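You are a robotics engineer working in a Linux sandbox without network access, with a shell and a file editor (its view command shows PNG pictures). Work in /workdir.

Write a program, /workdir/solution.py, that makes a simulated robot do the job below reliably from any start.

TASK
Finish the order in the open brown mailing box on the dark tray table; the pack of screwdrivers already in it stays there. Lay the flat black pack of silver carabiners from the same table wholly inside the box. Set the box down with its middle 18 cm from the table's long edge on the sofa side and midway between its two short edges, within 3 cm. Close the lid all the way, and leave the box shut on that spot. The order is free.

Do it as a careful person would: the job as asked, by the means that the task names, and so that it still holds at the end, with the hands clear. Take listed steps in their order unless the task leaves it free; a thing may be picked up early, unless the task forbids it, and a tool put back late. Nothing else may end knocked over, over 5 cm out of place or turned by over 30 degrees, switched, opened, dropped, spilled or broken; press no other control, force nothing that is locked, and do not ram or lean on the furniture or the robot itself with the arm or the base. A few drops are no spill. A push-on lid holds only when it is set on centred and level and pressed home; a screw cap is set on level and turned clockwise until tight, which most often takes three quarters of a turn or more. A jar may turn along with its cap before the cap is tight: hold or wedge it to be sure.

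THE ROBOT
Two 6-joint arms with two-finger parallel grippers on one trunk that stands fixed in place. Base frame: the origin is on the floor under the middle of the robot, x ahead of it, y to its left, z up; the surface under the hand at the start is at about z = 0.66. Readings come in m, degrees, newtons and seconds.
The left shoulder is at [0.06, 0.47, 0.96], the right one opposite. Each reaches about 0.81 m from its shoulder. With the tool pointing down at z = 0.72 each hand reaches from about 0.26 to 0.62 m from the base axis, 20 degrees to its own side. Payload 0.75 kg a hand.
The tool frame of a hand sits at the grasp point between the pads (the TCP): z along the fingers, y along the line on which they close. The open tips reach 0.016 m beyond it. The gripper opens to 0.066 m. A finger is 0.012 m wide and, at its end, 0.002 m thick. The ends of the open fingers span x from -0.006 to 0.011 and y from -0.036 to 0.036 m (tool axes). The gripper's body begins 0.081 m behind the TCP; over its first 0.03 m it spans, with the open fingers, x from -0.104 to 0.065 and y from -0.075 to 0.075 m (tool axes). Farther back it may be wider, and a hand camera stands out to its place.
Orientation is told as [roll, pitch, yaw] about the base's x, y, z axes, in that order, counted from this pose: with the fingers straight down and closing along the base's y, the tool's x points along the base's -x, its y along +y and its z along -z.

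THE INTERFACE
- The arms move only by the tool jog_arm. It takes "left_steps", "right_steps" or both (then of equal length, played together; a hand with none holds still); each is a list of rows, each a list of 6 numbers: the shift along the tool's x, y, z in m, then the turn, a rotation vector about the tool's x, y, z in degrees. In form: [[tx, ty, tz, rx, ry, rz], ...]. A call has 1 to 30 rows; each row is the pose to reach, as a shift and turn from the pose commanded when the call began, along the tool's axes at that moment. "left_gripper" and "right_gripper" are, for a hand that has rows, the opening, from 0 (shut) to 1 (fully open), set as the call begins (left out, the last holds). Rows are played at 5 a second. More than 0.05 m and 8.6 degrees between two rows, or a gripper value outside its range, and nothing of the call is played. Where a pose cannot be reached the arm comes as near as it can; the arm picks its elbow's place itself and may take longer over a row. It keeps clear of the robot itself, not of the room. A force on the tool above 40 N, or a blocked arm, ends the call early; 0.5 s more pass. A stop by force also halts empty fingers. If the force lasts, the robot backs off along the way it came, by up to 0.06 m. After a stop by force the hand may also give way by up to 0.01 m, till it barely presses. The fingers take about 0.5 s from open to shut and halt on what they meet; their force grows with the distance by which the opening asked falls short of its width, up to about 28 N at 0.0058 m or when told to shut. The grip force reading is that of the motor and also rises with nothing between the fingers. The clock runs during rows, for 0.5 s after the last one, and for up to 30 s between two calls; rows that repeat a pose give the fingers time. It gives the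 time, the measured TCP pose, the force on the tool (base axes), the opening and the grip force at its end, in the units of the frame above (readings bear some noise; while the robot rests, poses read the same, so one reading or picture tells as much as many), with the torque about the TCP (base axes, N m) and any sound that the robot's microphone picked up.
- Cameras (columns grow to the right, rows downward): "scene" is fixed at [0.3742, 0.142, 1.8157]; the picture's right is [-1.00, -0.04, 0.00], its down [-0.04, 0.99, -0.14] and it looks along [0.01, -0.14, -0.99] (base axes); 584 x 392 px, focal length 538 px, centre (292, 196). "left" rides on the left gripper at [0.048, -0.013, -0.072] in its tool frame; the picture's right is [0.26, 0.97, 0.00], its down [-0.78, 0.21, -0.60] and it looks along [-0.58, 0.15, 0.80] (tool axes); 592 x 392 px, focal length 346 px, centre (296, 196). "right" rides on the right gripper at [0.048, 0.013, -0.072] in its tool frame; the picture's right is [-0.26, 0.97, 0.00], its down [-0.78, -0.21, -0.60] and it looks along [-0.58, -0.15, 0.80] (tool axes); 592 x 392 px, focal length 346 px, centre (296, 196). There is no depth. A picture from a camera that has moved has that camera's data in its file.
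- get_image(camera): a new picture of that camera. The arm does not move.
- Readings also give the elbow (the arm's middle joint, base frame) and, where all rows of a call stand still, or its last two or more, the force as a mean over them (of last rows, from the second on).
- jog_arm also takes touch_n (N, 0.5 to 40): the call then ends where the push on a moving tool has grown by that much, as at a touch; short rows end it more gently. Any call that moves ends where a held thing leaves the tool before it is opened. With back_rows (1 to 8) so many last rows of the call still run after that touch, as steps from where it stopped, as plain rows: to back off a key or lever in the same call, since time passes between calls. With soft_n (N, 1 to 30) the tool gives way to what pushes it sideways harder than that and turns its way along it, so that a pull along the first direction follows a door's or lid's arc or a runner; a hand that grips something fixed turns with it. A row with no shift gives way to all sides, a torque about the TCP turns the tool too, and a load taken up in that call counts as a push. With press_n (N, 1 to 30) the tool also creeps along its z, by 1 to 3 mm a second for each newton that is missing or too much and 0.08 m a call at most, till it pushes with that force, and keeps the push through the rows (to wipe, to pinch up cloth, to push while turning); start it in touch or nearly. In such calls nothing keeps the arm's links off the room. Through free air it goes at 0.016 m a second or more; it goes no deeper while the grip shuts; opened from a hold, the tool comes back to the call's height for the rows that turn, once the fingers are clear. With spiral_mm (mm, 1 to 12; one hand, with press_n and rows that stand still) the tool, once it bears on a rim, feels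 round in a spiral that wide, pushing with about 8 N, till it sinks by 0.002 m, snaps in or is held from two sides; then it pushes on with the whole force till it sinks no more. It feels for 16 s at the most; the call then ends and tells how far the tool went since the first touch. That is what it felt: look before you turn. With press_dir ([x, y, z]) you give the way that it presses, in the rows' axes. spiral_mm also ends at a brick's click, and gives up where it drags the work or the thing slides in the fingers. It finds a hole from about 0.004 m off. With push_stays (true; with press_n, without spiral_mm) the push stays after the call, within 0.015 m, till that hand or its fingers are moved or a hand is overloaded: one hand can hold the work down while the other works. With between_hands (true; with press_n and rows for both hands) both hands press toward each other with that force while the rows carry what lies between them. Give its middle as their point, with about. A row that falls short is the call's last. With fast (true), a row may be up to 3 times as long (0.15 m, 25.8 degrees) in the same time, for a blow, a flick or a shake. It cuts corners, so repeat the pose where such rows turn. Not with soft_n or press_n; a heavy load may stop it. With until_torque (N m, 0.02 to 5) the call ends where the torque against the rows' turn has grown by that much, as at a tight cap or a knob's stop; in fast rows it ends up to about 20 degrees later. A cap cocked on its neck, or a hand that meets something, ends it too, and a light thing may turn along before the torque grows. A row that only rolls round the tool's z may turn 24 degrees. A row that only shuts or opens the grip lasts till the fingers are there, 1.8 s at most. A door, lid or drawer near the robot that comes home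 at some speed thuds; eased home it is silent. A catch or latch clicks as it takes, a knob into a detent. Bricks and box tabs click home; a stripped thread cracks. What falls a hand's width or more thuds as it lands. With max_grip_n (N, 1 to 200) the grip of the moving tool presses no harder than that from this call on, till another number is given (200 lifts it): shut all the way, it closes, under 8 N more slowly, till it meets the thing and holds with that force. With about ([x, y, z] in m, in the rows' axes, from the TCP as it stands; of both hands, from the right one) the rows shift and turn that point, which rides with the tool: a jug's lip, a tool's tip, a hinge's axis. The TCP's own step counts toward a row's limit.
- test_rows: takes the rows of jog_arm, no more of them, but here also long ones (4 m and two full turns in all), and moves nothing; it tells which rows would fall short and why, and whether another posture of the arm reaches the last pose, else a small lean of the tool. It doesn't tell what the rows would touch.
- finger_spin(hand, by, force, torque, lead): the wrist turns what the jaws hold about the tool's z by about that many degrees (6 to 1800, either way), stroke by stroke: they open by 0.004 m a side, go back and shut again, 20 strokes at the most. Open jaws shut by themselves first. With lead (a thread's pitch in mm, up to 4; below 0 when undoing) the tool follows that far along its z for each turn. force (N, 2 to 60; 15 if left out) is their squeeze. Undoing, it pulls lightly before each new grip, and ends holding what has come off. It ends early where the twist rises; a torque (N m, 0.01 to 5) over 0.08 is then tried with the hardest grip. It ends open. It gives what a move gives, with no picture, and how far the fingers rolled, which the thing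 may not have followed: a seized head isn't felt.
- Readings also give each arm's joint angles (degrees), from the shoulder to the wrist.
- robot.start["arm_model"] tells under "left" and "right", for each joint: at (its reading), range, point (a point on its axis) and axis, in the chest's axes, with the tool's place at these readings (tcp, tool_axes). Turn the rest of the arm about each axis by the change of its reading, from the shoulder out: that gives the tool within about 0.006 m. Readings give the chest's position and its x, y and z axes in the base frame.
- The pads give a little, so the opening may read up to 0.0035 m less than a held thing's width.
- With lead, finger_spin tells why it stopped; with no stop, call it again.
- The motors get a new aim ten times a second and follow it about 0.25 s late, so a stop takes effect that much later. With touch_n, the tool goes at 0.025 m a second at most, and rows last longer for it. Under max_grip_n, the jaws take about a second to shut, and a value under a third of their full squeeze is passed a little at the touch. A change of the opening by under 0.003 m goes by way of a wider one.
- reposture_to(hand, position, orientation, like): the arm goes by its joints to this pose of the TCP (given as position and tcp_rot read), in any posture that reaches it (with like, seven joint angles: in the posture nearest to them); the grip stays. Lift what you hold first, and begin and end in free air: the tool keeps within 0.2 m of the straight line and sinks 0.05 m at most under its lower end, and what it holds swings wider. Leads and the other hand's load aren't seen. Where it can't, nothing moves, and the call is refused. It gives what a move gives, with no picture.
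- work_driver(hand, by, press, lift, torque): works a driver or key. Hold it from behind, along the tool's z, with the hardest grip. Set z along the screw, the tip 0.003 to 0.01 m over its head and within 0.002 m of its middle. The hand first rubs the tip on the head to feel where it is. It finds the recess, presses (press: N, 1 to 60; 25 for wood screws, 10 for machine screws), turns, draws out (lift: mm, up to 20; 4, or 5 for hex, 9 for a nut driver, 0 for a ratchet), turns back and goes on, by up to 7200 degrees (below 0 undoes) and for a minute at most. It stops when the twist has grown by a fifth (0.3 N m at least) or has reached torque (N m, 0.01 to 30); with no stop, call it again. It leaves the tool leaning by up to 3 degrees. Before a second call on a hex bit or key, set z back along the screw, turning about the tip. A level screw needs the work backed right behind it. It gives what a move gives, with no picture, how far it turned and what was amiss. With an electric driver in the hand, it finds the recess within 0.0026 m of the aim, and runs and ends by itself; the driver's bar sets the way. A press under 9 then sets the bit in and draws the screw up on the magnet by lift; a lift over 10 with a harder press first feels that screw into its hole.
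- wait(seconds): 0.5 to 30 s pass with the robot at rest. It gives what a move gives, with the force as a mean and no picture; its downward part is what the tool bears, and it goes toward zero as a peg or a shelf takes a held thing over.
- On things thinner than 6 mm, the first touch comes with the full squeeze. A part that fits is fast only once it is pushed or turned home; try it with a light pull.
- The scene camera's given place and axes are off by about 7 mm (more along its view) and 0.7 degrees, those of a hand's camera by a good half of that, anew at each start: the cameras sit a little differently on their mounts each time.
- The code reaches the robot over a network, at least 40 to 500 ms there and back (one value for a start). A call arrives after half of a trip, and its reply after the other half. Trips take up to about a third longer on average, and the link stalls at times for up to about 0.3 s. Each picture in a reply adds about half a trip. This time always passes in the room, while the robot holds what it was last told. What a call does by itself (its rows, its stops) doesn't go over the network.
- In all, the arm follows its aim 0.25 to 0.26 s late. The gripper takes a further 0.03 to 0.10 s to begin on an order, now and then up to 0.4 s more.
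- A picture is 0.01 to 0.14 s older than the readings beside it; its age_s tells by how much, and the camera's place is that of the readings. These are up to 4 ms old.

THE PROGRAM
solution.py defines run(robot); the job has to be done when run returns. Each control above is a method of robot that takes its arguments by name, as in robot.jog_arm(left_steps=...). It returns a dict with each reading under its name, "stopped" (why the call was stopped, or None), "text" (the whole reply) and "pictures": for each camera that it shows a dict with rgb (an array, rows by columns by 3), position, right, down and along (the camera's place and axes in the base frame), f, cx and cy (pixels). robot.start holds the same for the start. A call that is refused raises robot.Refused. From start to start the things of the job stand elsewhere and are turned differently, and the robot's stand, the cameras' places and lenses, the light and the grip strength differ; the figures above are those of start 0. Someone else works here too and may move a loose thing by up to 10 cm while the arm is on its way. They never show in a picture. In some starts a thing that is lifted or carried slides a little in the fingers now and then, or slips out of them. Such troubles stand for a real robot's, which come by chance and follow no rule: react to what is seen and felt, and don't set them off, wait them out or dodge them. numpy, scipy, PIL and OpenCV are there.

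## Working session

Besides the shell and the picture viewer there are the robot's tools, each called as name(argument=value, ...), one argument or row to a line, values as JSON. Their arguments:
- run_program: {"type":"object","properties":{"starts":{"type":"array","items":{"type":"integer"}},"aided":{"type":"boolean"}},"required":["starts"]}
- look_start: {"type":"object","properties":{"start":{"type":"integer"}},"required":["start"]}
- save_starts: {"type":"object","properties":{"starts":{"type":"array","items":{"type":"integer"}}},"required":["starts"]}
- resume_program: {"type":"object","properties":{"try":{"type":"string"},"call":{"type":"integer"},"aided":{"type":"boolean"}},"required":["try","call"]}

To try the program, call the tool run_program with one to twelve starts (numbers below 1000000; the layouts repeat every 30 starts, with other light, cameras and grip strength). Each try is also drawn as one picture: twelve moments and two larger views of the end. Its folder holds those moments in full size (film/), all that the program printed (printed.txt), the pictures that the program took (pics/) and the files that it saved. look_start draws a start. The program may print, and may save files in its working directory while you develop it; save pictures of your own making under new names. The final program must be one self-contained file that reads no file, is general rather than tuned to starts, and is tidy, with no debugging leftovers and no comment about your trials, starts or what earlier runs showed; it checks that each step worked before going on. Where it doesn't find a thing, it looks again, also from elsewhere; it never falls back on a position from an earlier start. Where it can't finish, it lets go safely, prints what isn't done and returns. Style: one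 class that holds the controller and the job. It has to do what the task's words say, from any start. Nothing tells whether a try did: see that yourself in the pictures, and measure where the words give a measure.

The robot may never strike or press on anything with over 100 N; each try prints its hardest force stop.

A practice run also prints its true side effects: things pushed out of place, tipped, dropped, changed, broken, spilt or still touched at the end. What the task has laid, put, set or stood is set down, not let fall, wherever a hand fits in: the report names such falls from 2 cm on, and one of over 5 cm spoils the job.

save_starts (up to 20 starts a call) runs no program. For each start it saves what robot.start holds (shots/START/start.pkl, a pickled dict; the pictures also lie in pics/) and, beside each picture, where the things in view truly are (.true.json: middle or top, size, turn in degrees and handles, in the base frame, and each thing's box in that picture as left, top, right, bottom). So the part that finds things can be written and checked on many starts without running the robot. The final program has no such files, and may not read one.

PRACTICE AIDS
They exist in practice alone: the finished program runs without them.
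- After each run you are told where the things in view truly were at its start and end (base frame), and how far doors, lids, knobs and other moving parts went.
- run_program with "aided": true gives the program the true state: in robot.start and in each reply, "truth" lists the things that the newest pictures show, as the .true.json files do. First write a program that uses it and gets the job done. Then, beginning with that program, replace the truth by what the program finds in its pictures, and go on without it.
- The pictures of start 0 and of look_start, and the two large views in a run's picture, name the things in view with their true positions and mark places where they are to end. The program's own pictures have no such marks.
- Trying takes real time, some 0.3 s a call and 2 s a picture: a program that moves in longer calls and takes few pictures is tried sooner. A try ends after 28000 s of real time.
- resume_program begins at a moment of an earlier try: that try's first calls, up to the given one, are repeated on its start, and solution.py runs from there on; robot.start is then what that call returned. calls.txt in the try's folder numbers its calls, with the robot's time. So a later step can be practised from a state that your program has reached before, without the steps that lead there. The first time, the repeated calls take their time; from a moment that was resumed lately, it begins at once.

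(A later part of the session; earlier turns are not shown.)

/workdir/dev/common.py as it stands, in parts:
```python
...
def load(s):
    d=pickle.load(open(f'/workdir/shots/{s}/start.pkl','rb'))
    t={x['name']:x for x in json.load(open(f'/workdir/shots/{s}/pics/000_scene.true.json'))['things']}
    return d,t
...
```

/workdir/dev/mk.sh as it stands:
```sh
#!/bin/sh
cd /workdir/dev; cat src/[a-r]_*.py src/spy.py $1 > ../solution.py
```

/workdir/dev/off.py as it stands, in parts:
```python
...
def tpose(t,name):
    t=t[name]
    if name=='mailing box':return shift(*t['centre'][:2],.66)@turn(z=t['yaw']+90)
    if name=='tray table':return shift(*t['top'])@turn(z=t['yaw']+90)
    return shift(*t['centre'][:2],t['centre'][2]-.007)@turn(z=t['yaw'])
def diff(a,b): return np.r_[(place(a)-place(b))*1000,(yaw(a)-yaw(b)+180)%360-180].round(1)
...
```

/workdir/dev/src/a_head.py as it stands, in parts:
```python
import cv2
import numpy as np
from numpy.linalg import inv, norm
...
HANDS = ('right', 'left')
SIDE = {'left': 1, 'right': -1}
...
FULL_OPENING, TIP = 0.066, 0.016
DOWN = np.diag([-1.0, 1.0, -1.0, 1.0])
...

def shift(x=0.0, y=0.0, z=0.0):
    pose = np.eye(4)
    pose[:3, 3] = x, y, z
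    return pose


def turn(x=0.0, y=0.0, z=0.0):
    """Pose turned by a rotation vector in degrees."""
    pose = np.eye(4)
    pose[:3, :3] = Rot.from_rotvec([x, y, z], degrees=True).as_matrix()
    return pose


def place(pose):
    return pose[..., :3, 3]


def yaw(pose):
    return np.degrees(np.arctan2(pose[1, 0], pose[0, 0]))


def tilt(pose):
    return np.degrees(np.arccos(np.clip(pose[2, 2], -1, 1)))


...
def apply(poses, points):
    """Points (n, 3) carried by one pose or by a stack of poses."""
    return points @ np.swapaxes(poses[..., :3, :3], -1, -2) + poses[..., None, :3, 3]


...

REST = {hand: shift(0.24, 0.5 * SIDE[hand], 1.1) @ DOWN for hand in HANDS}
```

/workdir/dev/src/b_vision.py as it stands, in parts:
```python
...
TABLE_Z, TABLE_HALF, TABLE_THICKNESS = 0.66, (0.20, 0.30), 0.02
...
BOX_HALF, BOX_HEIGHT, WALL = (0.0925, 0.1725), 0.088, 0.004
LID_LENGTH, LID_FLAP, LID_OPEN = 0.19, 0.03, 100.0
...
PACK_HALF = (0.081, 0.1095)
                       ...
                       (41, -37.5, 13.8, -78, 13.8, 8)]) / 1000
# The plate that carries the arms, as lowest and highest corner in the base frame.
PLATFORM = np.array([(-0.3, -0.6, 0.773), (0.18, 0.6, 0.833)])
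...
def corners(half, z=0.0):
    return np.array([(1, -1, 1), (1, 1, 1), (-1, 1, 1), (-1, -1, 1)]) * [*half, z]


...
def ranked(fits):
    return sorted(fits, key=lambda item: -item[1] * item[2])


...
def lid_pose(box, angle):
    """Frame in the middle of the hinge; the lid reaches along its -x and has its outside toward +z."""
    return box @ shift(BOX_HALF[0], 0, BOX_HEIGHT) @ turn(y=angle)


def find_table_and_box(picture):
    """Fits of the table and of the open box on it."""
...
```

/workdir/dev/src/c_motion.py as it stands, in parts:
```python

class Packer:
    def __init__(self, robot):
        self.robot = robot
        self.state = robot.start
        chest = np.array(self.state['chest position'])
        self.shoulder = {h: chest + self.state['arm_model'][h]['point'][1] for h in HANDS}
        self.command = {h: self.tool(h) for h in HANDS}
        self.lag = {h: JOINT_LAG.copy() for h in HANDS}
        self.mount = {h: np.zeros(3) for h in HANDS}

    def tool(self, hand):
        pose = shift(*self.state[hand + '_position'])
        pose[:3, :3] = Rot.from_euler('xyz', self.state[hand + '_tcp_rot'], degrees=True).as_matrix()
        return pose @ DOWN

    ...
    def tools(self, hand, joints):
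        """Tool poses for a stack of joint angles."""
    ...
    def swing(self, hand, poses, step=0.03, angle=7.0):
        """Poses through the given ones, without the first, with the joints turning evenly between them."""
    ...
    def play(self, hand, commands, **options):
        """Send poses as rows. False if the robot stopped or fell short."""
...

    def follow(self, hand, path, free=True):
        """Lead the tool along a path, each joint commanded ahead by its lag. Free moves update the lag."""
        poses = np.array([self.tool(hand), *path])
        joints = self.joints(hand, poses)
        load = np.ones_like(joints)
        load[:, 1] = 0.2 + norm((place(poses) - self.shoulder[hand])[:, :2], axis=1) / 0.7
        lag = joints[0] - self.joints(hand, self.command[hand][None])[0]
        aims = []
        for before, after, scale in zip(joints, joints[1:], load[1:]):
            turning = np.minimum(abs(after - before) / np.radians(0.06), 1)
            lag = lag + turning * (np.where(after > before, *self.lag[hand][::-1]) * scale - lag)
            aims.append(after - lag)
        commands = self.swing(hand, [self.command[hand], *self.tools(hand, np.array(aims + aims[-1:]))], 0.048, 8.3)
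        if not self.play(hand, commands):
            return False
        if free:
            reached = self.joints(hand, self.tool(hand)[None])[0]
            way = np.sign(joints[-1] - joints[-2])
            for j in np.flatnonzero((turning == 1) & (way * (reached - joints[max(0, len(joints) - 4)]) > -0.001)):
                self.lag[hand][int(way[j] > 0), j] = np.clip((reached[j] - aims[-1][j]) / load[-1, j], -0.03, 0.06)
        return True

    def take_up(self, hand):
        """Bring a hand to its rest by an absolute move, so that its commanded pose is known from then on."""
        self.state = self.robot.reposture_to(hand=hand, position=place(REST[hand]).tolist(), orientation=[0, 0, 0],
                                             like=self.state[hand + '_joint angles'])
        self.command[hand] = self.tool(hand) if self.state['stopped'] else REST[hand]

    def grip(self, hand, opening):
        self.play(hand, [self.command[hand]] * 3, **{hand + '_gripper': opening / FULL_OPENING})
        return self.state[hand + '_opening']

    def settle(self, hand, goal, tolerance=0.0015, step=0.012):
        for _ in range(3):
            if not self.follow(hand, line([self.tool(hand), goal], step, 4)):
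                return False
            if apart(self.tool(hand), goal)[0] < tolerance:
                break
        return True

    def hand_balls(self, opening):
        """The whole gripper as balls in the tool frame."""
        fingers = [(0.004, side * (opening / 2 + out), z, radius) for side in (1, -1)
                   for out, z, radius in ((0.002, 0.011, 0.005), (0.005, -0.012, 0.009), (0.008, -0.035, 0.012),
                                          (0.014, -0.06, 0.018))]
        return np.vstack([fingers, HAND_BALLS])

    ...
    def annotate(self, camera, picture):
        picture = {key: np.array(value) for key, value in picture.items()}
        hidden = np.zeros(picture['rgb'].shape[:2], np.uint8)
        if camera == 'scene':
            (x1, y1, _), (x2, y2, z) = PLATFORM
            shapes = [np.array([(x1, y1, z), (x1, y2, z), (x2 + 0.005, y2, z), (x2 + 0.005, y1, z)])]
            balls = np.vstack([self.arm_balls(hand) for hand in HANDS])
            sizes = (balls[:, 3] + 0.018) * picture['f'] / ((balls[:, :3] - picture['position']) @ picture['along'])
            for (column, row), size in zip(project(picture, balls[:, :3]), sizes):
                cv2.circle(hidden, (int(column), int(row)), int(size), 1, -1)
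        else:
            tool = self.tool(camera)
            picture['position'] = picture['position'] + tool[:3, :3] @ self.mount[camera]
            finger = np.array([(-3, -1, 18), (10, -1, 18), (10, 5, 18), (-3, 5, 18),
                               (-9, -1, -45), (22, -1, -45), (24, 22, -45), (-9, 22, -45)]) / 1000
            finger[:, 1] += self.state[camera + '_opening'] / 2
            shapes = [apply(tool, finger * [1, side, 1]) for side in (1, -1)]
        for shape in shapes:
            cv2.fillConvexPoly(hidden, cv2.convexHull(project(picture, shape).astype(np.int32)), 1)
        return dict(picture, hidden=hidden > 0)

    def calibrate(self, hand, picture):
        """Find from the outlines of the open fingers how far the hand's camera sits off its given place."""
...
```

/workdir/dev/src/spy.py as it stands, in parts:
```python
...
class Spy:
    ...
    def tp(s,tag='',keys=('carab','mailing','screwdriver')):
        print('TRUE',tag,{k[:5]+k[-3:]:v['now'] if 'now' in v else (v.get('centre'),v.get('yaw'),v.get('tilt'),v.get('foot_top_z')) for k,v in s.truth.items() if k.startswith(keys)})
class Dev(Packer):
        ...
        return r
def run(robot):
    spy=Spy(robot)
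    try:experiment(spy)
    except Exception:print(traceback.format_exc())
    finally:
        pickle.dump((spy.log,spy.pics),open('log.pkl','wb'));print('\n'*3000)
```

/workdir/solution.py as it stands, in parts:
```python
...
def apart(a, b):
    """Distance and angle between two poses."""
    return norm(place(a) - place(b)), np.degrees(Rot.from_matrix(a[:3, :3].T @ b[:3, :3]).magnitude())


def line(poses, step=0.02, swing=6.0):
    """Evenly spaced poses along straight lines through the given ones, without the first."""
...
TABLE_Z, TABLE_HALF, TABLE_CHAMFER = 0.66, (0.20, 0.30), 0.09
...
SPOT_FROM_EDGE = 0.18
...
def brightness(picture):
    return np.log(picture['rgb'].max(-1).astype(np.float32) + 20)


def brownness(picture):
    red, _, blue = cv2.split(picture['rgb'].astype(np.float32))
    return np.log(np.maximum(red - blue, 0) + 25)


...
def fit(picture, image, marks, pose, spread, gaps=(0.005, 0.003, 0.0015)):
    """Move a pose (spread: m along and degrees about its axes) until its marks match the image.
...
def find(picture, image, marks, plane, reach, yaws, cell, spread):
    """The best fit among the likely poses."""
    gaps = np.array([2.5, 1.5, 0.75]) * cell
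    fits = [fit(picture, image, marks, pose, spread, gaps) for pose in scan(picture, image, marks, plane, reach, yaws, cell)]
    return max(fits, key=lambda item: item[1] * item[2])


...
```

View /tmp/m.png

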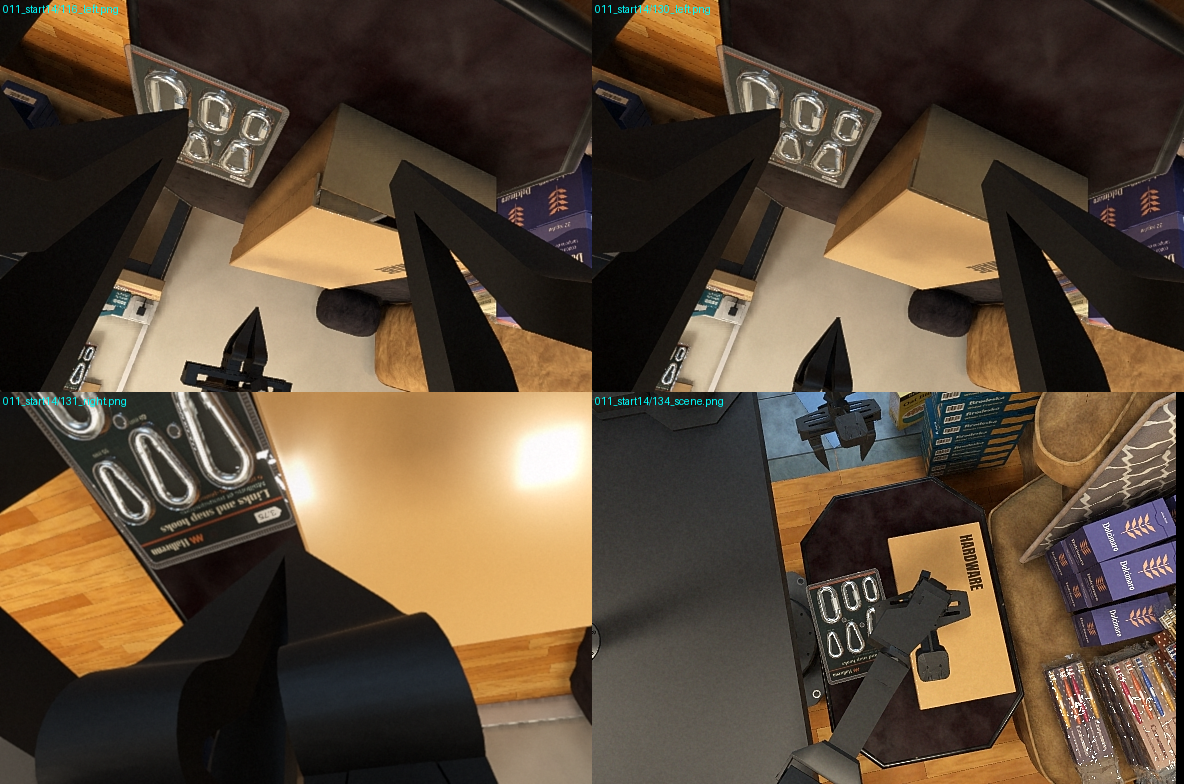

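```bash
cd /workdir/dev; python3 - <<'E'
import re
a=open('src/a_head.py').read()
a=a.replace("import cv2\n","from itertools import product\n\nimport cv2\n")
a=a.replace("""

def shift(x""","""JOINT_LIMITS = np.array([(-170, -175, 31, -100, 14, -170), (170, -10, 155, 100, 122, 170)])


def shift(x""",1).replace("]])\nJOINT_LIMITS","]])\nJOINT_LIMITS")
a=a.replace('''REST = {''','''def fingertips(heading, lean, roll=0.0):
    """Tool pose with the fingertips at the origin, pointing down and by lean toward a heading."""
    return turn(z=heading) @ turn(y=-lean) @ turn(z=roll) @ DOWN @ shift(-0.003, 0, -TIP)


REST = {''')
open('src/a_head.py','w').write(a)
c=open('src/c_motion.py').read()
c=c.replace("def follow(self, hand, path, free=True):","def follow(self, hand, path, free=True, **options):").replace("if not self.play(hand, commands):","if not self.play(hand, commands, **options):")
c=c.replace("self.mount = {h: np.zeros(3) for h in HANDS}","self.mount = {camera: np.zeros(3) for camera in (*HANDS, 'scene')}\n        self.table = self.box = self.pack = None\n        self.lid_open = True")
c=c.replace("        if camera == 'scene':\n","        if camera == 'scene':\n            picture['position'] = picture['position'] + self.mount[camera]\n")
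open('src/c_motion.py','w').write(c)
b=open('src/b_vision.py').read()
b=b.replace("# The plate that carries","""# Where the fingers pinch the pack: the big link bears it level, the big hook serves to drag it.
LINK, HOOK = shift(0.041, -0.037), shift(-0.0475, 0.028)
PINCH_OPENING, PINCHED = 0.056, (0.036, 0.051)
CARRY_HEIGHT, REST_HEIGHT = 0.125, 0.028
MAX_RISK = 12
# The plate that carries""")
open('src/b_vision.py','w').write(b)
E
cat > src/d_plan.py <<'E'

    def obstacles(self, box):
        """Blocks (pose, half sizes) that the hands keep clear of."""
        (x, y), z = BOX_HALF, BOX_HEIGHT / 2
        blocks = [(shift(*PLATFORM.mean(0)), np.ptp(PLATFORM, axis=0) / 2 + 0.01)]
        if not self.lid_open:
            return blocks + [(box @ shift(z=z), (x, y, z + WALL))]
        lid = lid_pose(box, LID_OPEN)
        return blocks + [(lid @ shift(-LID_LENGTH / 2), (LID_LENGTH / 2, y, WALL)),
                         (lid @ shift(-LID_LENGTH, 0, -LID_FLAP / 2), (WALL, y, LID_FLAP / 2)),
                         *[(box @ shift(side * (x - WALL / 2), 0, z), (0, y, z)) for side in (1, -1)],
                         *[(box @ shift(0, side * (y - WALL / 2), z), (x, WALL, z)) for side in (1, -1)]]

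    def risk(self, hand, tools, box=None, opening=PINCH_OPENING, spare=0.0):
        """For each tool pose: near 0 with room to spare, 1 close to a joint limit or a thing, more beyond."""
        joints = np.degrees(self.joints(hand, tools.reshape(-1, 4, 4)))
        room = 0.0015 * np.minimum(joints - JOINT_LIMITS[0], JOINT_LIMITS[1] - joints).min(1)
        total = tightness(room).reshape(tools.shape[:-2])
        balls = self.hand_balls(opening)
        for pose, half in self.obstacles(self.box if box is None else box):
            beyond = abs(apply(inv(pose) @ tools, balls[:, :3])) - half
            distance = norm(np.maximum(beyond, 0), axis=-1) + np.minimum(beyond.max(-1), 0)
            total = total + tightness((distance - balls[:, 3]).min(-1) - spare)
        return total

    def travel(self, hand, goal):
        """Go to a pose by the safest of some ways through free air."""
        start, opening = self.tool(hand), self.state[hand + '_opening']
        paths = [self.swing(hand, [start, shift(z=rise) @ start, shift(z=drop) @ goal, goal])
                 for rise, drop in product((0, 0.05, 0.1, 0.18), repeat=2)]
        path = min(paths, key=lambda p: (self.risk(hand, p, opening=opening, spare=0.015) + 0.02).sum())
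        return self.follow(hand, path)

    def holds(self, *spots):
        """Ways to pinch the pack: hand, tool pose in the pack frame and a cost."""
        for spot, hand, heading, lean in product(spots, HANDS, (-90, 90), (0, 8, 16, 24)):
            yield hand, spot @ fingertips(heading, lean), (lean / 35) ** 2 + 0.1 * (heading > 0)

    def lift_spots(self, box):
        """Poses on the table from which the pack can rise between the platform and the box, and their costs."""
        now = inv(box) @ self.pack
        spots = np.array([box @ shift(x, now[1, 3] + y) @ turn(z=angle)
                          for x, y, angle in product(np.arange(-0.3, -0.18, 0.008), np.arange(-0.12, 0.121, 0.03),
                                                     (yaw(now), 90 * round(yaw(now) / 90)))])
        outlines = apply(spots, corners(PACK_HALF))
        costs = (tightness(outlines[..., 0].min(1) - PLATFORM[1, 0] - 0.012)
                 + tightness(-BOX_HALF[0] - apply(inv(box), outlines)[..., 0].max(1) - 0.004)
                 + tightness((TABLE_HALF - abs(place(inv(self.table) @ spots)[:, :2])).min(1) - 0.05)
                 + 2 * norm(place(spots) - place(self.pack), axis=1))
        best = np.argsort(costs)[:60]
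        return spots[best], costs[best]

    def slot(self, hand, hold, box):
        """The best place for the pack in the box, with its link at the front, and the cost of it."""
        offsets = np.linspace(-0.04, 0.04, 9)
        slots = np.array([box @ shift(0, y, REST_HEIGHT) @ turn(z=180) for y in offsets])
        above = shift(z=CARRY_HEIGHT - REST_HEIGHT) @ slots
        costs = (self.risk(hand, np.array([slots, above]) @ hold, box, PINCHED[0]).sum(0) + 3 * abs(offsets)
                 + tightness(apply(slots, corners(PACK_HALF))[..., 0].min(1) - PLATFORM[1, 0] - 0.02))
        return slots[costs.argmin()], costs.min()

    def plan_packing(self):
        """The cheapest way to get the pack into the box, as its cost and the first action of it."""
        plans = []
        clearance = -BOX_HALF[0] - apply(inv(self.box) @ self.pack, corners(PACK_HALF))[:, 0].max()
        behind = (inv(self.table) @ self.box)[0, 3]
        for push in (0, 0.02, 0.04, -0.02, -0.04):
            if push and not 0.01 - clearance < push < TABLE_HALF[0] - 0.055 - behind:
                continue
            box = self.box @ shift(push)
            spots, costs = self.lift_spots(box)
            drags = list(self.holds(LINK, HOOK))
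            drag_costs = np.array([self.risk(hand, self.pack @ hold, box) + self.risk(hand, spots @ hold, box) + cost
                                   for hand, hold, cost in drags])
            for (hand, hold, cost), direct in zip(self.holds(LINK), drag_costs):
                onward = costs + self.risk(hand, shift(z=CARRY_HEIGHT) @ spots @ hold, box) + self.slot(hand, hold, box)[1]
                anew = drag_costs.min(0) + self.risk(hand, spots @ hold, box) + cost + 0.4
                i, j = (onward + direct).argmin(), (onward + anew).argmin()
                for total, action in (((onward + direct)[i], (self.carry_pack, hand, hold, spots[i])),
                                      ((onward + anew)[j], (self.drag_pack, *drags[drag_costs[:, j].argmin()][:2], spots[j]))):
                    plans.append((total + 0.4, (self.shove, 0, push)) if push else (total, action))
        return min(plans, key=lambda plan: plan[0])

    def plan_shove(self, axis, distance):
        """Cost, hand and start pose from which the open fingertips can push a wall of the box along an axis."""
        frame = self.box @ turn(z=90 * axis + 180 * (distance < 0))
        move = shift(*frame[:3, 0] * abs(distance))
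        walls = [(-BOX_HALF[axis], 0.04)] + [(BOX_HALF[axis] - WALL, 0.025)] * self.lid_open
        plans = []
        for (wall, depth), hand, heading, lean in product(walls, HANDS, (0, 180), (0, 10, 20, 30)):
            overhang = depth * np.tan(np.radians(lean)) * (heading == 180)
            start = frame @ shift(wall - RUN_UP - 0.008 - overhang, 0, BOX_HEIGHT - depth) @ fingertips(heading, lean)
            poses = np.array([start, shift(z=depth + 0.03) @ start])
            cost = sum(self.risk(hand, step @ poses, step @ self.box, FULL_OPENING).sum() for step in (np.eye(4), move))
            plans.append((cost + (lean / 50) ** 2, hand, start))
        return min(plans, key=lambda plan: plan[0])

    def plan_lid(self):
        """Cost, hand and path on which the shut fingertips reach behind the open lid and tip it over."""
        plans = []
        for hand, offset, lean, twist, roll in product(HANDS, (0, 0.07, 0.13), (0, 25, 45, 65), (0, 15, 30), (0, 180)):
            side = SIDE[hand]
            path = np.array([lid_pose(self.box, angle) @ shift(0.035 - LID_LENGTH, side * offset, gap) @ turn(y=-angle)
                             @ fingertips(side * (twist - 90), lean, roll)
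                             for angle, gap in ((LID_OPEN, 0.035), (LID_OPEN, 0.035), (85, 0.01), (70, 0.006), (55, 0.006))])
            path[0] = path[0] @ shift(z=-0.08)
            cost = self.risk(hand, path[:2], opening=0, spare=0.012).sum()
            plans.append((cost + (twist / 40) ** 2 + (lean / 120) ** 2, hand, path))
        return min(plans, key=lambda plan: plan[0])
E
python3 - <<'E'
a=open('/workdir/dev/src/a_head.py').read()
a=a.replace('''def fingertips(''','''def tightness(room):
    """Cost of having only so much room (m)."""
    return np.exp(-np.maximum(room, -0.1) / 0.004)


def fingertips(''')
open('/workdir/dev/src/a_head.py','w').write(a)
b=open('/workdir/dev/src/b_vision.py').read()
b=b.replace("MAX_RISK = 12","RUN_UP, MAX_RISK = 0.018, 12")
open('/workdir/dev/src/b_vision.py','w').write(b)
E
cat > p1.py <<'E'
from off import *
def desc(T):
    return 'yaw %.0f lean %.0f'%(yaw(T@DOWN),tilt(T@DOWN))
for s in range(int(sys.argv[1]),30,2):
    d,t=load(s);b=Packer(types.SimpleNamespace(start=d));b.table,b.box,b.pack=[tpose(t,n) for n in('tray table','mailing box','carabiner pack')]
    b.carry_pack,b.drag_pack,b.shove='carry','drag','shove';o=[]
    for i in range(5):
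        t0=time.time();c,a=b.plan_packing();dt=time.time()-t0
        if a[0]=='shove': k=b.plan_shove(0,a[2]);b.box=b.box@shift(a[2]);o.append('shove %.2f (%.1f/%.1f)'%(a[2],c,k[0]));continue
        o.append('%s %.1f %s %s %s d%s'%(a[0],c,a[1][0],'L' if a[2][0,3]>0 else 'H',desc(a[2]),diff(a[3],b.pack)[[0,1,3]].round().astype(int)))
        if a[0]=='drag': b.pack=a[3]
        else: o.append('slot %.2f'%(inv(b.box)@b.slot(a[1],a[2],b.box)[0])[1,3]);break
    goal=b.table@shift(.02);k=b.plan_shove(0,(inv(b.box)@goal)[0,3]);o.append('PULL %.1f %s %s'%(k[0],k[1][0],desc(k[2])))
    b.box=goal;k=b.plan_lid();o.append('LID %.1f %s %s y%.2f'%(k[0],k[1][0],desc(k[2][1]),(inv(goal)@k[2][1])[1,3]))
    print(s,'%.1fs'%dt,' | '.join(o))
E
(python3 p1.py 0 > /tmp/p0 2>&1 & python3 p1.py 1 > /tmp/p1 2>&1; wait); sort -n /tmp/p0 /tmp/p1
```

```text
0 0.2s shove 0.02 (2.8/0.1) | drag 2.4 r H yaw 90 lean 16 d[27 90  2] | carry 1.3 l L yaw 90 lean 8 d[ 0 30  0] | slot 0.04 | PULL 0.3 l yaw -0 lean 20 | LID 3.8 l yaw -90 lean 65 y0.14
1 0.2s shove 0.04 (1.8/0.1) | drag 1.4 r H yaw -90 lean 0 d[25 60 -3] | carry 0.9 l L yaw 90 lean 8 d[ 8 30  0] | slot 0.04 | PULL 0.4 l yaw -0 lean 20 | LID 3.8 r yaw 90 lean 65 y-0.14
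2 0.5s shove 0.02 (1.6/0.0) | drag 1.2 r L yaw -90 lean 0 d[20 90 -4] | carry 0.6 l L yaw -90 lean 0 d[ 0 30  0] | slot 0.00 | PULL 0.0 l yaw 180 lean 0 | LID 3.8 l yaw -90 lean 65 y0.14
3 0.5s drag 1.7 r L yaw -90 lean 0 d[-1 90 14] | carry 1.1 l L yaw 90 lean 0 d[ 0 30  0] | slot 0.04 | PULL 0.2 l yaw -0 lean 20 | LID 3.8 l yaw -90 lean 65 y0.14
4 0.4s carry 0.6 l L yaw -90 lean 0 d[ 4  0 12] | slot 0.04 | PULL 0.2 r yaw -0 lean 20 | LID 3.8 l yaw -90 lean 65 y0.14
5 0.2s carry 2.1 r L yaw -90 lean 24 d[-4  0  0] | slot -0.04 | PULL 0.3 r yaw -0 lean 20 | LID 4.2 r yaw 90 lean 65 y-0.14
6 0.3s shove 0.04 (1.8/0.1) | drag 1.4 r H yaw -90 lean 0 d[ 42 -30   0] | carry 0.8 l L yaw -90 lean 0 d[16  0  8] | slot 0.04 | PULL 0.2 l yaw -0 lean 20 | LID 3.8 r yaw 90 lean 65 y-0.14
7 0.2s drag 1.9 r H yaw -90 lean 0 d[14  0  0] | carry 1.3 l L yaw 90 lean 16 d[24  0 13] | slot 0.03 | PULL 0.1 r yaw -0 lean 10 | LID 3.8 r yaw 90 lean 65 y-0.14
8 0.4s shove -0.04 (1.3/0.2) | carry 0.9 r L yaw -90 lean 8 d[ 3  0 16] | slot -0.04 | PULL 0.1 r yaw -0 lean 10 | LID 3.8 r yaw 90 lean 65 y-0.14
9 0.5s carry 1.5 r L yaw -90 lean 16 d[19  0 -1] | slot -0.04 | PULL 0.2 r yaw -0 lean 10 | LID 4.2 r yaw 90 lean 65 y-0.14
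10 0.5s drag 1.2 r L yaw -90 lean 0 d[-15  90   9] | carry 0.6 l L yaw -90 lean 0 d[ 8 30  0] | slot 0.02 | PULL 0.1 l yaw -0 lean 10 | LID 3.8 l yaw -90 lean 65 y0.14
11 0.3s shove 0.02 (2.1/1.7) | drag 1.7 l H yaw 90 lean 0 d[ 62 -65   0] | carry 1.3 l L yaw -90 lean 8 d[0 0 0] | slot -0.02 | PULL 3.8 l yaw -135 lean 30 | LID 3.8 l yaw -45 lean 65 y0.14
12 0.5s carry 0.3 l L yaw -90 lean 0 d[ 2  0 -6] | slot 0.00 | PULL 0.0 l yaw 180 lean 0 | LID 4.1 l yaw -90 lean 65 y0.14
13 0.5s shove -0.04 (1.3/0.3) | carry 0.9 r L yaw -90 lean 16 d[ 1  0 -7] | slot -0.04 | PULL 0.1 r yaw -0 lean 10 | LID 3.8 r yaw 90 lean 65 y-0.14
14 0.3s shove 0.04 (1.8/0.0) | drag 1.4 r H yaw -90 lean 0 d[35  0 -4] | carry 0.8 r L yaw -90 lean 8 d[8 0 0] | slot -0.04 | PULL 0.1 r yaw -0 lean 10 | LID 3.8 r yaw 90 lean 65 y-0.14
15 0.3s shove 0.04 (1.8/0.1) | drag 1.4 r H yaw -90 lean 0 d[20 30 -4] | carry 0.9 l L yaw 90 lean 8 d[8 0 0] | slot 0.04 | PULL 0.5 l yaw -0 lean 30 | LID 3.8 r yaw 90 lean 65 y-0.14
16 0.5s shove -0.02 (1.8/0.1) | drag 1.4 r L yaw -90 lean 0 d[-10 120   3] | carry 0.8 l L yaw -90 lean 8 d[-8 30  0] | slot 0.03 | PULL 0.0 l yaw 180 lean 0 | LID 3.8 l yaw -90 lean 65 y0.14
17 0.3s carry 0.9 l L yaw -90 lean 0 d[ 3  0 -1] | slot 0.02 | PULL 0.1 l yaw -0 lean 10 | LID 3.8 l yaw -90 lean 65 y0.14
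18 0.3s carry 0.8 l L yaw 90 lean 8 d[ -1   0 -18] | slot 0.04 | PULL 0.3 l yaw -0 lean 20 | LID 4.2 l yaw -90 lean 65 y0.14
19 0.4s drag 1.3 l H yaw -90 lean 0 d[-8 90  0] | carry 0.8 l L yaw -90 lean 0 d[-8 30  0] | slot 0.03 | PULL 0.1 l yaw -0 lean 10 | LID 4.2 l yaw -90 lean 65 y0.14
20 0.2s shove 0.02 (1.8/0.0) | drag 1.4 r H yaw -90 lean 0 d[35  0  0] | carry 0.9 r L yaw -90 lean 8 d[16  0 12] | slot -0.04 | PULL 0.1 r yaw -0 lean 10 | LID 3.8 r yaw 90 lean 65 y-0.14
21 0.1s shove 0.04 (1.9/0.2) | drag 1.5 r H yaw -90 lean 0 d[36 30  0] | carry 1.0 l L yaw 90 lean 16 d[0 0 0] | slot 0.03 | PULL 0.6 r yaw -0 lean 30 | LID 3.8 r yaw 90 lean 65 y-0.14
22 0.1s carry 1.6 r L yaw -90 lean 24 d[13  0 16] | slot -0.04 | PULL 0.2 r yaw -0 lean 20 | LID 3.8 r yaw 90 lean 65 y-0.14
23 0.2s shove 0.04 (1.8/0.1) | drag 1.4 r H yaw -90 lean 0 d[62 30  0] | carry 0.8 l L yaw 90 lean 8 d[0 0 0] | slot 0.04 | PULL 0.5 l yaw -0 lean 30 | LID 3.8 r yaw 90 lean 65 y-0.14
24 0.2s carry 2.0 r L yaw -90 lean 24 d[34  0  4] | slot -0.04 | PULL 0.4 r yaw -0 lean 20 | LID 3.8 l yaw -90 lean 65 y0.14
25 0.5s drag 1.6 r L yaw -90 lean 0 d[ 11 120 -10] | carry 1.0 l L yaw -90 lean 8 d[ 0 30  0] | slot 0.04 | PULL 0.2 l yaw -0 lean 10 | LID 3.8 r yaw 90 lean 65 y-0.14
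26 0.3s carry 1.5 r L yaw -90 lean 16 d[-9  0  3] | slot -0.04 | PULL 0.2 r yaw -0 lean 20 | LID 3.8 r yaw 90 lean 65 y-0.14
27 0.3s drag 2.0 r H yaw -90 lean 8 d[  -7 -120    0] | carry 1.2 r L yaw -90 lean 16 d[0 0 0] | slot -0.04 | PULL 0.2 r yaw -0 lean 20 | LID 4.2 r yaw 90 lean 65 y-0.14
28 0.4s drag 1.3 r L yaw -90 lean 0 d[ 0 60 14] | carry 0.7 l L yaw -90 lean 0 d[ 8 30  0] | slot 0.04 | PULL 0.2 l yaw -0 lean 20 | LID 3.8 l yaw -90 lean 65 y0.14
29 0.1s carry 1.5 r L yaw -90 lean 16 d[35  0 43] | slot -0.04 | PULL 0.2 r yaw -0 lean 20 | LID 3.8 r yaw 90 lean 65 y-0.14
```

```bash
cd /workdir/dev; sed -i 's/(LID_OPEN, 0.035), (LID_OPEN, 0.035)/(LID_OPEN, 0.042), (LID_OPEN, 0.042)/; s/+ cost + 0.4$/+ cost + 0.8/; s/total + 0.4, (self.shove/total + 0.5, (self.shove/' src/d_plan.py
cat > src/e_job.py <<'E'

    def realign(self, offset):
        """Shift the scene camera, and with it all that it has shown, to where the arms find things."""
        self.mount['scene'] = self.mount['scene'] + offset
        self.table, self.box = shift(*offset) @ self.table, shift(*offset) @ self.box

    def find_table(self):
        picture = self.look('scene')
        table, box = find_table_and_box(picture)
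        if table[1] < 0.45 or box[1] < 0.45:
            return False
        rise = table[0][2, 3] - box[0][2, 3]
        self.table, self.box = table[0], shift(z=rise) @ box[0]
        view = place(self.table) - picture['position']
        self.realign(view * (TABLE_Z - self.table[2, 3]) / view[2])
        picture = dict(picture, position=picture['position'] + self.mount['scene'], hidden=False)
        platform, score, _ = fit(picture, brownness(picture), platform_marks, np.eye(4), (0.015, 0, 0, 0, 0, 1),
                                 (0.015, 0.006, 0.002))
        self.note('platform', place(platform), score, self.mount['scene'])
        if score > 0.15 and abs(platform[0, 3]) < 0.045:
            self.realign(np.array([-0.005 - platform[0, 3], 0, 0]))
        return True

    def find_box(self, picture):
        marks = box_marks if self.lid_open else shut_box_marks
        image, spread = brownness(picture), (0.008, 0.008, 0, 0, 0, 2)
        fits = [fit(picture, image, marks, self.box, spread, (0.008, 0.004, 0.002)),
                *find(picture, image, marks, self.box, 0.16, range(-30, 31, 3), 0.003, spread)]
        pose, score, share = ranked(fits)[0]
        self.note('box', pose, score, share)
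        if score > 0.45 and share > 0.3:
            self.box = pose
            return True
        return False

    def find_pack(self, picture):
        image, spread = brightness(picture), (0.005, 0.005, 0, 0, 0, 2)
        fits = find(picture, image, pack_marks, self.table, 0.32, range(0, 360, 4), 0.002, spread)
        fits += find(picture, image, pack_marks, self.box @ shift(z=REST_HEIGHT), 0.1, range(0, 360, 4), 0.002, spread)
        pose, score, share = ranked(fits)[0]
        self.note('pack', pose, score, share)
        if score > 0.33 and share > 0.4:
            self.pack = pose
            return True
        return False

    def park(self):
        for hand in HANDS:
            if apart(self.tool(hand), REST[hand])[0] > 0.05:
                self.travel(hand, REST[hand])
                self.take_up(hand)

    def sight_pack(self, hand, reach):
        """Update the pack's pose from a hand's camera. False if it is not within reach of where it was."""
        picture = self.look(hand)
        image, spread = brightness(picture), (0.005, 0.005, 0.006, 2.5, 2.5, 2.5)
        fits = [fit(picture, image, pack_marks, self.pack, spread)]
        if fits[0][1] < 0.5:
            fits += find(picture, image, pack_marks, self.pack, reach, range(-28, 29, 4), 0.002, spread)
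        pose, score, share = ranked(fits)[0]
        self.note('sight', pose, score, share, hand)
        if score > 0.4 and share > 0.2:
            self.pack = pose
            return True
        return False

    def pinch(self, hand, hold):
        """Guided by the hand's camera, set the fingertips on the card astride a carabiner and shut them."""
        self.grip(hand, PINCH_OPENING)
        if not self.travel(hand, self.pack @ shift(z=0.11) @ hold @ shift(0.03)):
            return False
        for look in range(8):
            expected = place(self.pack @ hold)
            if not self.sight_pack(hand, 0.13):
                return False
            surprise = (place(self.pack @ hold) - expected) * [1, 1, 0]
            if norm(surprise) < (0.015 if look else 0.035):
                self.realign(surprise)
            if self.risk(hand, self.pack @ hold) > MAX_RISK:
                return False
            x, y, z = place(inv(self.pack) @ self.tool(hand)) - place(hold)
            self.note('off', np.array([x, y, z]) * 1000)
            if z < 0.003 and abs(x) < 0.007 and abs(y) < 0.006:
                return PINCHED[0] < self.grip(hand, 0) < PINCHED[1]
            if z < 0.04 and abs(x) < 0.005 and abs(y) < 0.006:
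                self.follow(hand, line([self.tool(hand), self.pack @ shift(z=-0.004) @ hold], 0.005), free=False)
                continue
            hover = self.pack @ shift(z=0.028) @ hold
            if z < 0.02:
                self.follow(hand, line([self.tool(hand), shift(z=0.028 - z) @ self.tool(hand)]))
            if np.hypot(x, y) > 0.045:
                self.travel(hand, hover)
            self.settle(hand, hover)
        return False

    def release(self, hand, opening=PINCH_OPENING):
        self.grip(hand, opening)
        self.follow(hand, line([self.tool(hand), shift(z=0.035) @ self.tool(hand)], 0.008))

    def drag_pack(self, hand, hold, spot):
        if self.pinch(hand, hold):
            move = shift(*place(spot)[:2]) @ turn(z=yaw(spot) - yaw(self.pack)) @ shift(*-place(self.pack)[:2])
            start = shift(z=0.002) @ self.tool(hand)
            self.follow(hand, line([self.tool(hand), start, move @ start], 0.008, 3), free=False)
        self.release(hand)

    def carry_pack(self, hand, hold, spot):
        spot = inv(self.box) @ spot
        if not self.pinch(hand, hold) or not self.sight_pack(hand, 0.02):
            return self.release(hand)
        hold, floor = inv(self.pack) @ self.tool(hand), (self.pack @ LINK)[2, 3] - TABLE_Z
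        slant = Rot.align_vectors([self.pack[:3, 2]], [[0, 0, 1]])[0].as_matrix()
        self.note('slant', Rot.from_matrix(slant).as_rotvec(degrees=True), floor)

        def carry(poses, step=0.012, swing=5.0, **options):
            tools = shift(z=floor) @ line([self.pack, *poses], step, swing) @ hold
            tools[:, :3, :3] = slant @ tools[:, :3, :3]
            self.pack = poses[-1]
            return self.follow(hand, tools, **options) and self.state[hand + '_opening'] > PINCHED[0]

        self.pack = shift(*place(self.pack)[:2], TABLE_Z) @ turn(z=yaw(self.pack))
        spot, slot = self.box @ spot, self.slot(hand, hold, self.box)[0]
        raised = shift(z=CARRY_HEIGHT) @ spot
        pivot = shift(max(0, PLATFORM[1, 0] + norm(PACK_HALF) + 0.025 - spot[0, 3])) @ raised
        joints = np.degrees(self.joints(hand, np.array([pivot, slot]) @ hold))
        rough = np.diff(joints[:, 0] - joints[:, 5])[0]
        spin = rough + (yaw(inv(pivot) @ slot) - rough + 180) % 360 - 180
        ok = carry([shift(z=0.015) @ self.pack, shift(z=0.02) @ spot], 0.008, 3)
        self.peek(hand, 'lifted')
        ok = ok and carry([raised, pivot, pivot @ turn(z=spin / 2), pivot @ turn(z=spin)])
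        self.peek(hand, 'turned')
        ok = ok and carry([shift(z=CARRY_HEIGHT - REST_HEIGHT) @ slot @ shift(0.015)])
        self.peek(hand, 'above')
        for back, height, angle in ((0.012, 0.10, 18), (0.012, 0.065, 18), (-0.006, 0.055, 18), (-0.002, 0.025, 6), (0.002, 0.012, 0)):
            ok = ok and carry([slot @ shift(-back, 0, height) @ turn(y=angle)], 0.007, 3, free=False)
        self.peek(hand, 'in')
        ok and carry([slot @ shift(-0.002, 0, -0.018)], 0.002, free=False, touch_n=7)
        self.peek(hand, 'down')
        self.release(hand, self.state[hand + '_opening'] + 0.01)
        self.peek(hand, 'released')

    def shove(self, axis, distance):
        """Slide the box along one of its axes."""
        cost, hand, start = self.plan_shove(axis, distance)
        if cost > 4 * MAX_RISK:
            raise Unfinished('the box is out of reach')
        way = self.box[:3, axis] * np.sign(distance)
        end = shift(*way * (abs(distance) + RUN_UP)) @ start
        self.grip(hand, FULL_OPENING)
        if self.travel(hand, shift(z=0.06) @ start) and self.settle(hand, start, 0.004):
            self.follow(hand, line([start, end], 0.007), free=False)
            back = shift(*-way * 0.012) @ self.tool(hand)
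            self.follow(hand, line([self.tool(hand), back, shift(z=0.06) @ back]))
            self.box = shift(*way * abs(distance)) @ self.box

    def is_packed(self):
        outline = apply(inv(self.box) @ self.pack, corners(PACK_HALF))
        return (abs(outline[:, :2]) < np.add(BOX_HALF, 0.003)).all() and outline[:, 2].max() < BOX_HEIGHT - 0.02

    def survey(self):
        self.park()
        picture = self.look('scene')
        if not self.find_box(picture):
            raise Unfinished('the box was not found')
        return picture

    def fill_box(self):
        for _ in range(12):
            if not self.find_pack(self.survey()):
                raise Unfinished('the pack was not found')
            if self.is_packed():
                return
            cost, (action, *arguments) = self.plan_packing()
            self.note('plan', cost, action.__name__, *arguments)
            action(*arguments)
        raise Unfinished('the pack did not go into the box')

    def move_box(self, spot, tolerance):
        """Slide the box to a spot in the table frame."""
        for _ in range(8):
            error = place(inv(self.box) @ self.table @ spot)[:2]
            self.note('error', error)
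            if norm(error) < tolerance:
                return
            axis = abs(error).argmax()
            self.shove(axis, error[axis])
            self.survey()
        raise Unfinished('the box did not get to its spot')

    def close_lid(self):
        cost, hand, path = self.plan_lid()
        self.note('lid', cost, hand)
        self.grip(hand, 0)
        self.travel(hand, path[0])
        self.settle(hand, path[1], 0.005)
        self.follow(hand, line(path[1:], 0.008), free=False)
        self.follow(hand, line([self.tool(hand), self.tool(hand) @ shift(z=-0.06)]))
        self.lid_open = False
        self.survey()
        for x in (0.07, -0.075):
            self.note('press', self.press(x))
            self.peek('scene', 'pressed')

    def press(self, x):
        """Press on the lid with shut fingertips, and give the height above the table at which it stands firm."""
        spot = self.box @ shift(x, 0, BOX_HEIGHT + WALL)
        poses = [(hand, spot @ fingertips(heading, lean), lean)
                 for hand, heading, lean in product(HANDS, range(-135, 136, 45), (0, 12, 24, 36))]
        hand, pose, _ = min(poses, key=lambda p: self.risk(p[0], shift(z=0.03) @ p[1], opening=0) + (p[2] / 50) ** 2
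                            + apart(p[1], self.tool(p[0]))[0])
        self.grip(hand, 0)
        self.travel(hand, shift(z=0.05) @ pose)
        self.settle(hand, shift(z=0.028) @ pose, 0.003)
        self.follow(hand, line([self.tool(hand), shift(z=-0.014) @ pose], 0.002), free=False, touch_n=12)
        height = (self.tool(hand) @ shift(0.003, 0, TIP))[2, 3] - TABLE_Z
        self.follow(hand, line([self.tool(hand), shift(z=0.05) @ pose]))
        return height

    def run(self):
        for hand in HANDS:
            self.mount[hand], score = self.calibrate(hand, self.annotate(hand, self.robot.start['pictures'][hand]))
            self.note('mount', self.mount[hand], score)
        for hand in HANDS:
            self.follow(hand, self.swing(hand, [self.tool(hand), REST[hand]]), free=False)
            self.take_up(hand)
        if not self.find_table():
            raise Unfinished('the table was not found')
        self.fill_box()
        spot = shift(TABLE_HALF[0] - SPOT_FROM_EDGE)
        aside = next(spot @ shift(y=y) for y in sorted(np.linspace(-0.1, 0.1, 21), key=abs)
                     if apply(self.table @ spot @ shift(y=y), corners(BOX_HALF))[:, 0].min() > PLATFORM[1, 0] + 0.025)
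        self.move_box(aside, 0.012)
        self.close_lid()
        self.survey()
        self.move_box(spot, 0.014)
E
python3 - <<'E'
c=open('/workdir/dev/src/c_motion.py').read()
if 'class Unfinished' not in c:
    c=c.replace("class Packer:","\nUnfinished = RuntimeError\n\n\nclass Packer:",1)
open('/workdir/dev/src/c_motion.py','w').write(c)
s=open('/workdir/dev/src/spy.py').read()
s=s.replace("def run(robot):","""    def note(s,tag,*a):
        r=s.robot
        def f(x):
            if isinstance(x,np.ndarray) and x.shape==(4,4): return '[%.3f %.3f %.3f y%.0f t%.0f]'%(*place(x),yaw(x),tilt(x))
            if isinstance(x,(float,np.floating)): return '%.3f'%x
            return str(x)
        e=''
        name={'box':'mailing box','pack':'carabiner pack','sight':'carabiner pack'}.get(tag)
        if name in r.truth:
            L=LINK if tag=='sight' else np.eye(4);t=r.pose(name)
            e='ERR %s yaw %.1f'%((place(a[0]@L-t@L)*1000).round(0),yaw(inv(t)@a[0]))
        if r.pics and name:r.pics[-1].setdefault('fits',[]).append((tag,a))
        print('*',r.n,tag,*map(f,a),e)
    def look(s,c):
        p=super().look(c);s.robot.pics[-1].update(mount=dict(s.mount),box=s.box,pack=s.pack,table=s.table);return p
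    def peek(s,h,tag):
        if not s.robot.truth:return
        s.robot.tag=tag
        s.look('scene')
        if tag in('above',):s.look(h)
        s.robot.tp(tag,('carab','mailing'));s.robot.tag=''
def run(robot):""")
open('/workdir/dev/src/spy.py','w').write(s)
E
cat > j1.py <<'E'
def experiment(r): Dev(r).run()
E
./mk.sh j1.py; python3 -c "import ast;ast.parse(open('/workdir/solution.py').read())"
```

```text
(no output)
```

run_program(
  starts=[17,26],
  aided=true,
)

```text
start 17: the program ran to its end; ended at 544 s after 265 calls; force stops 0; side effects: none; picture: runs/014_start17/film.png
truly, at the start (base frame, m): carabiner pack middle [0.314, -0.015, 0.667], turned -179.0 degrees; mailing box middle [0.505, 0.037, 0.704], turned -90.0 degrees; tray table top [0.407, 0.05, 0.66], turned -90.0 degrees; mailing box lid middle [0.615, 0.037, 0.855], turned to 100.0 degrees (shut 0.0, open 100.0); screwdriver pack middle [0.503, 0.037, 0.678], turned 0.0 degrees
truly, at the end (base frame, m): carabiner pack middle [0.397, -0.076, 0.667], turned 178.0 degrees; mailing box middle [0.575, 0.042, 0.704], turned -92.0 degrees; tray table top [0.407, 0.05, 0.66], turned -90.0 degrees; mailing box lid middle [0.685, 0.038, 0.855], turned to 100.0 degrees (shut 0.0, open 100.0); screwdriver pack middle [0.562, 0.04, 0.678], turned -2.0 degrees
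truly, parts that move: mailing box lid turns from 0 (shut) to 100 (open) degrees: 100 at the start, 100 to 100 on the way, 100 at the end

start 26: the program ran to its end; ended at 144 s after 69 calls; force stops 0; side effects: screwdriver pack tipped; mailer tipped; picture: runs/014_start26/film.png
truly, at the start (base frame, m): carabiner pack middle [0.3, -0.056, 0.667], turned -3.0 degrees; mailing box middle [0.503, -0.015, 0.704], turned -90.0 degrees; tray table top [0.407, 0.0, 0.66], turned -90.0 degrees; mailing box lid middle [0.613, -0.015, 0.855], turned to 100.0 degrees (shut 0.0, open 100.0); screwdriver pack middle [0.501, -0.015, 0.678], turned 0.0 degrees
truly, at the end (base frame, m): carabiner pack middle [0.514, -0.049, 0.667], turned 180.0 degrees; mailing box middle [0.714, 0.009, 0.589], turned -82.0 degrees; tray table top [0.407, 0.0, 0.66], turned -90.0 degrees; mailing box lid middle [0.795, 0.016, 0.634], turned to 26.6 degrees (shut 0.0, open 100.0)
truly, parts that move: mailing box lid turns from 0 (shut) to 100 (open) degrees: 100 at the start, 26.6 to 100 on the way, 26.6 at the end
```

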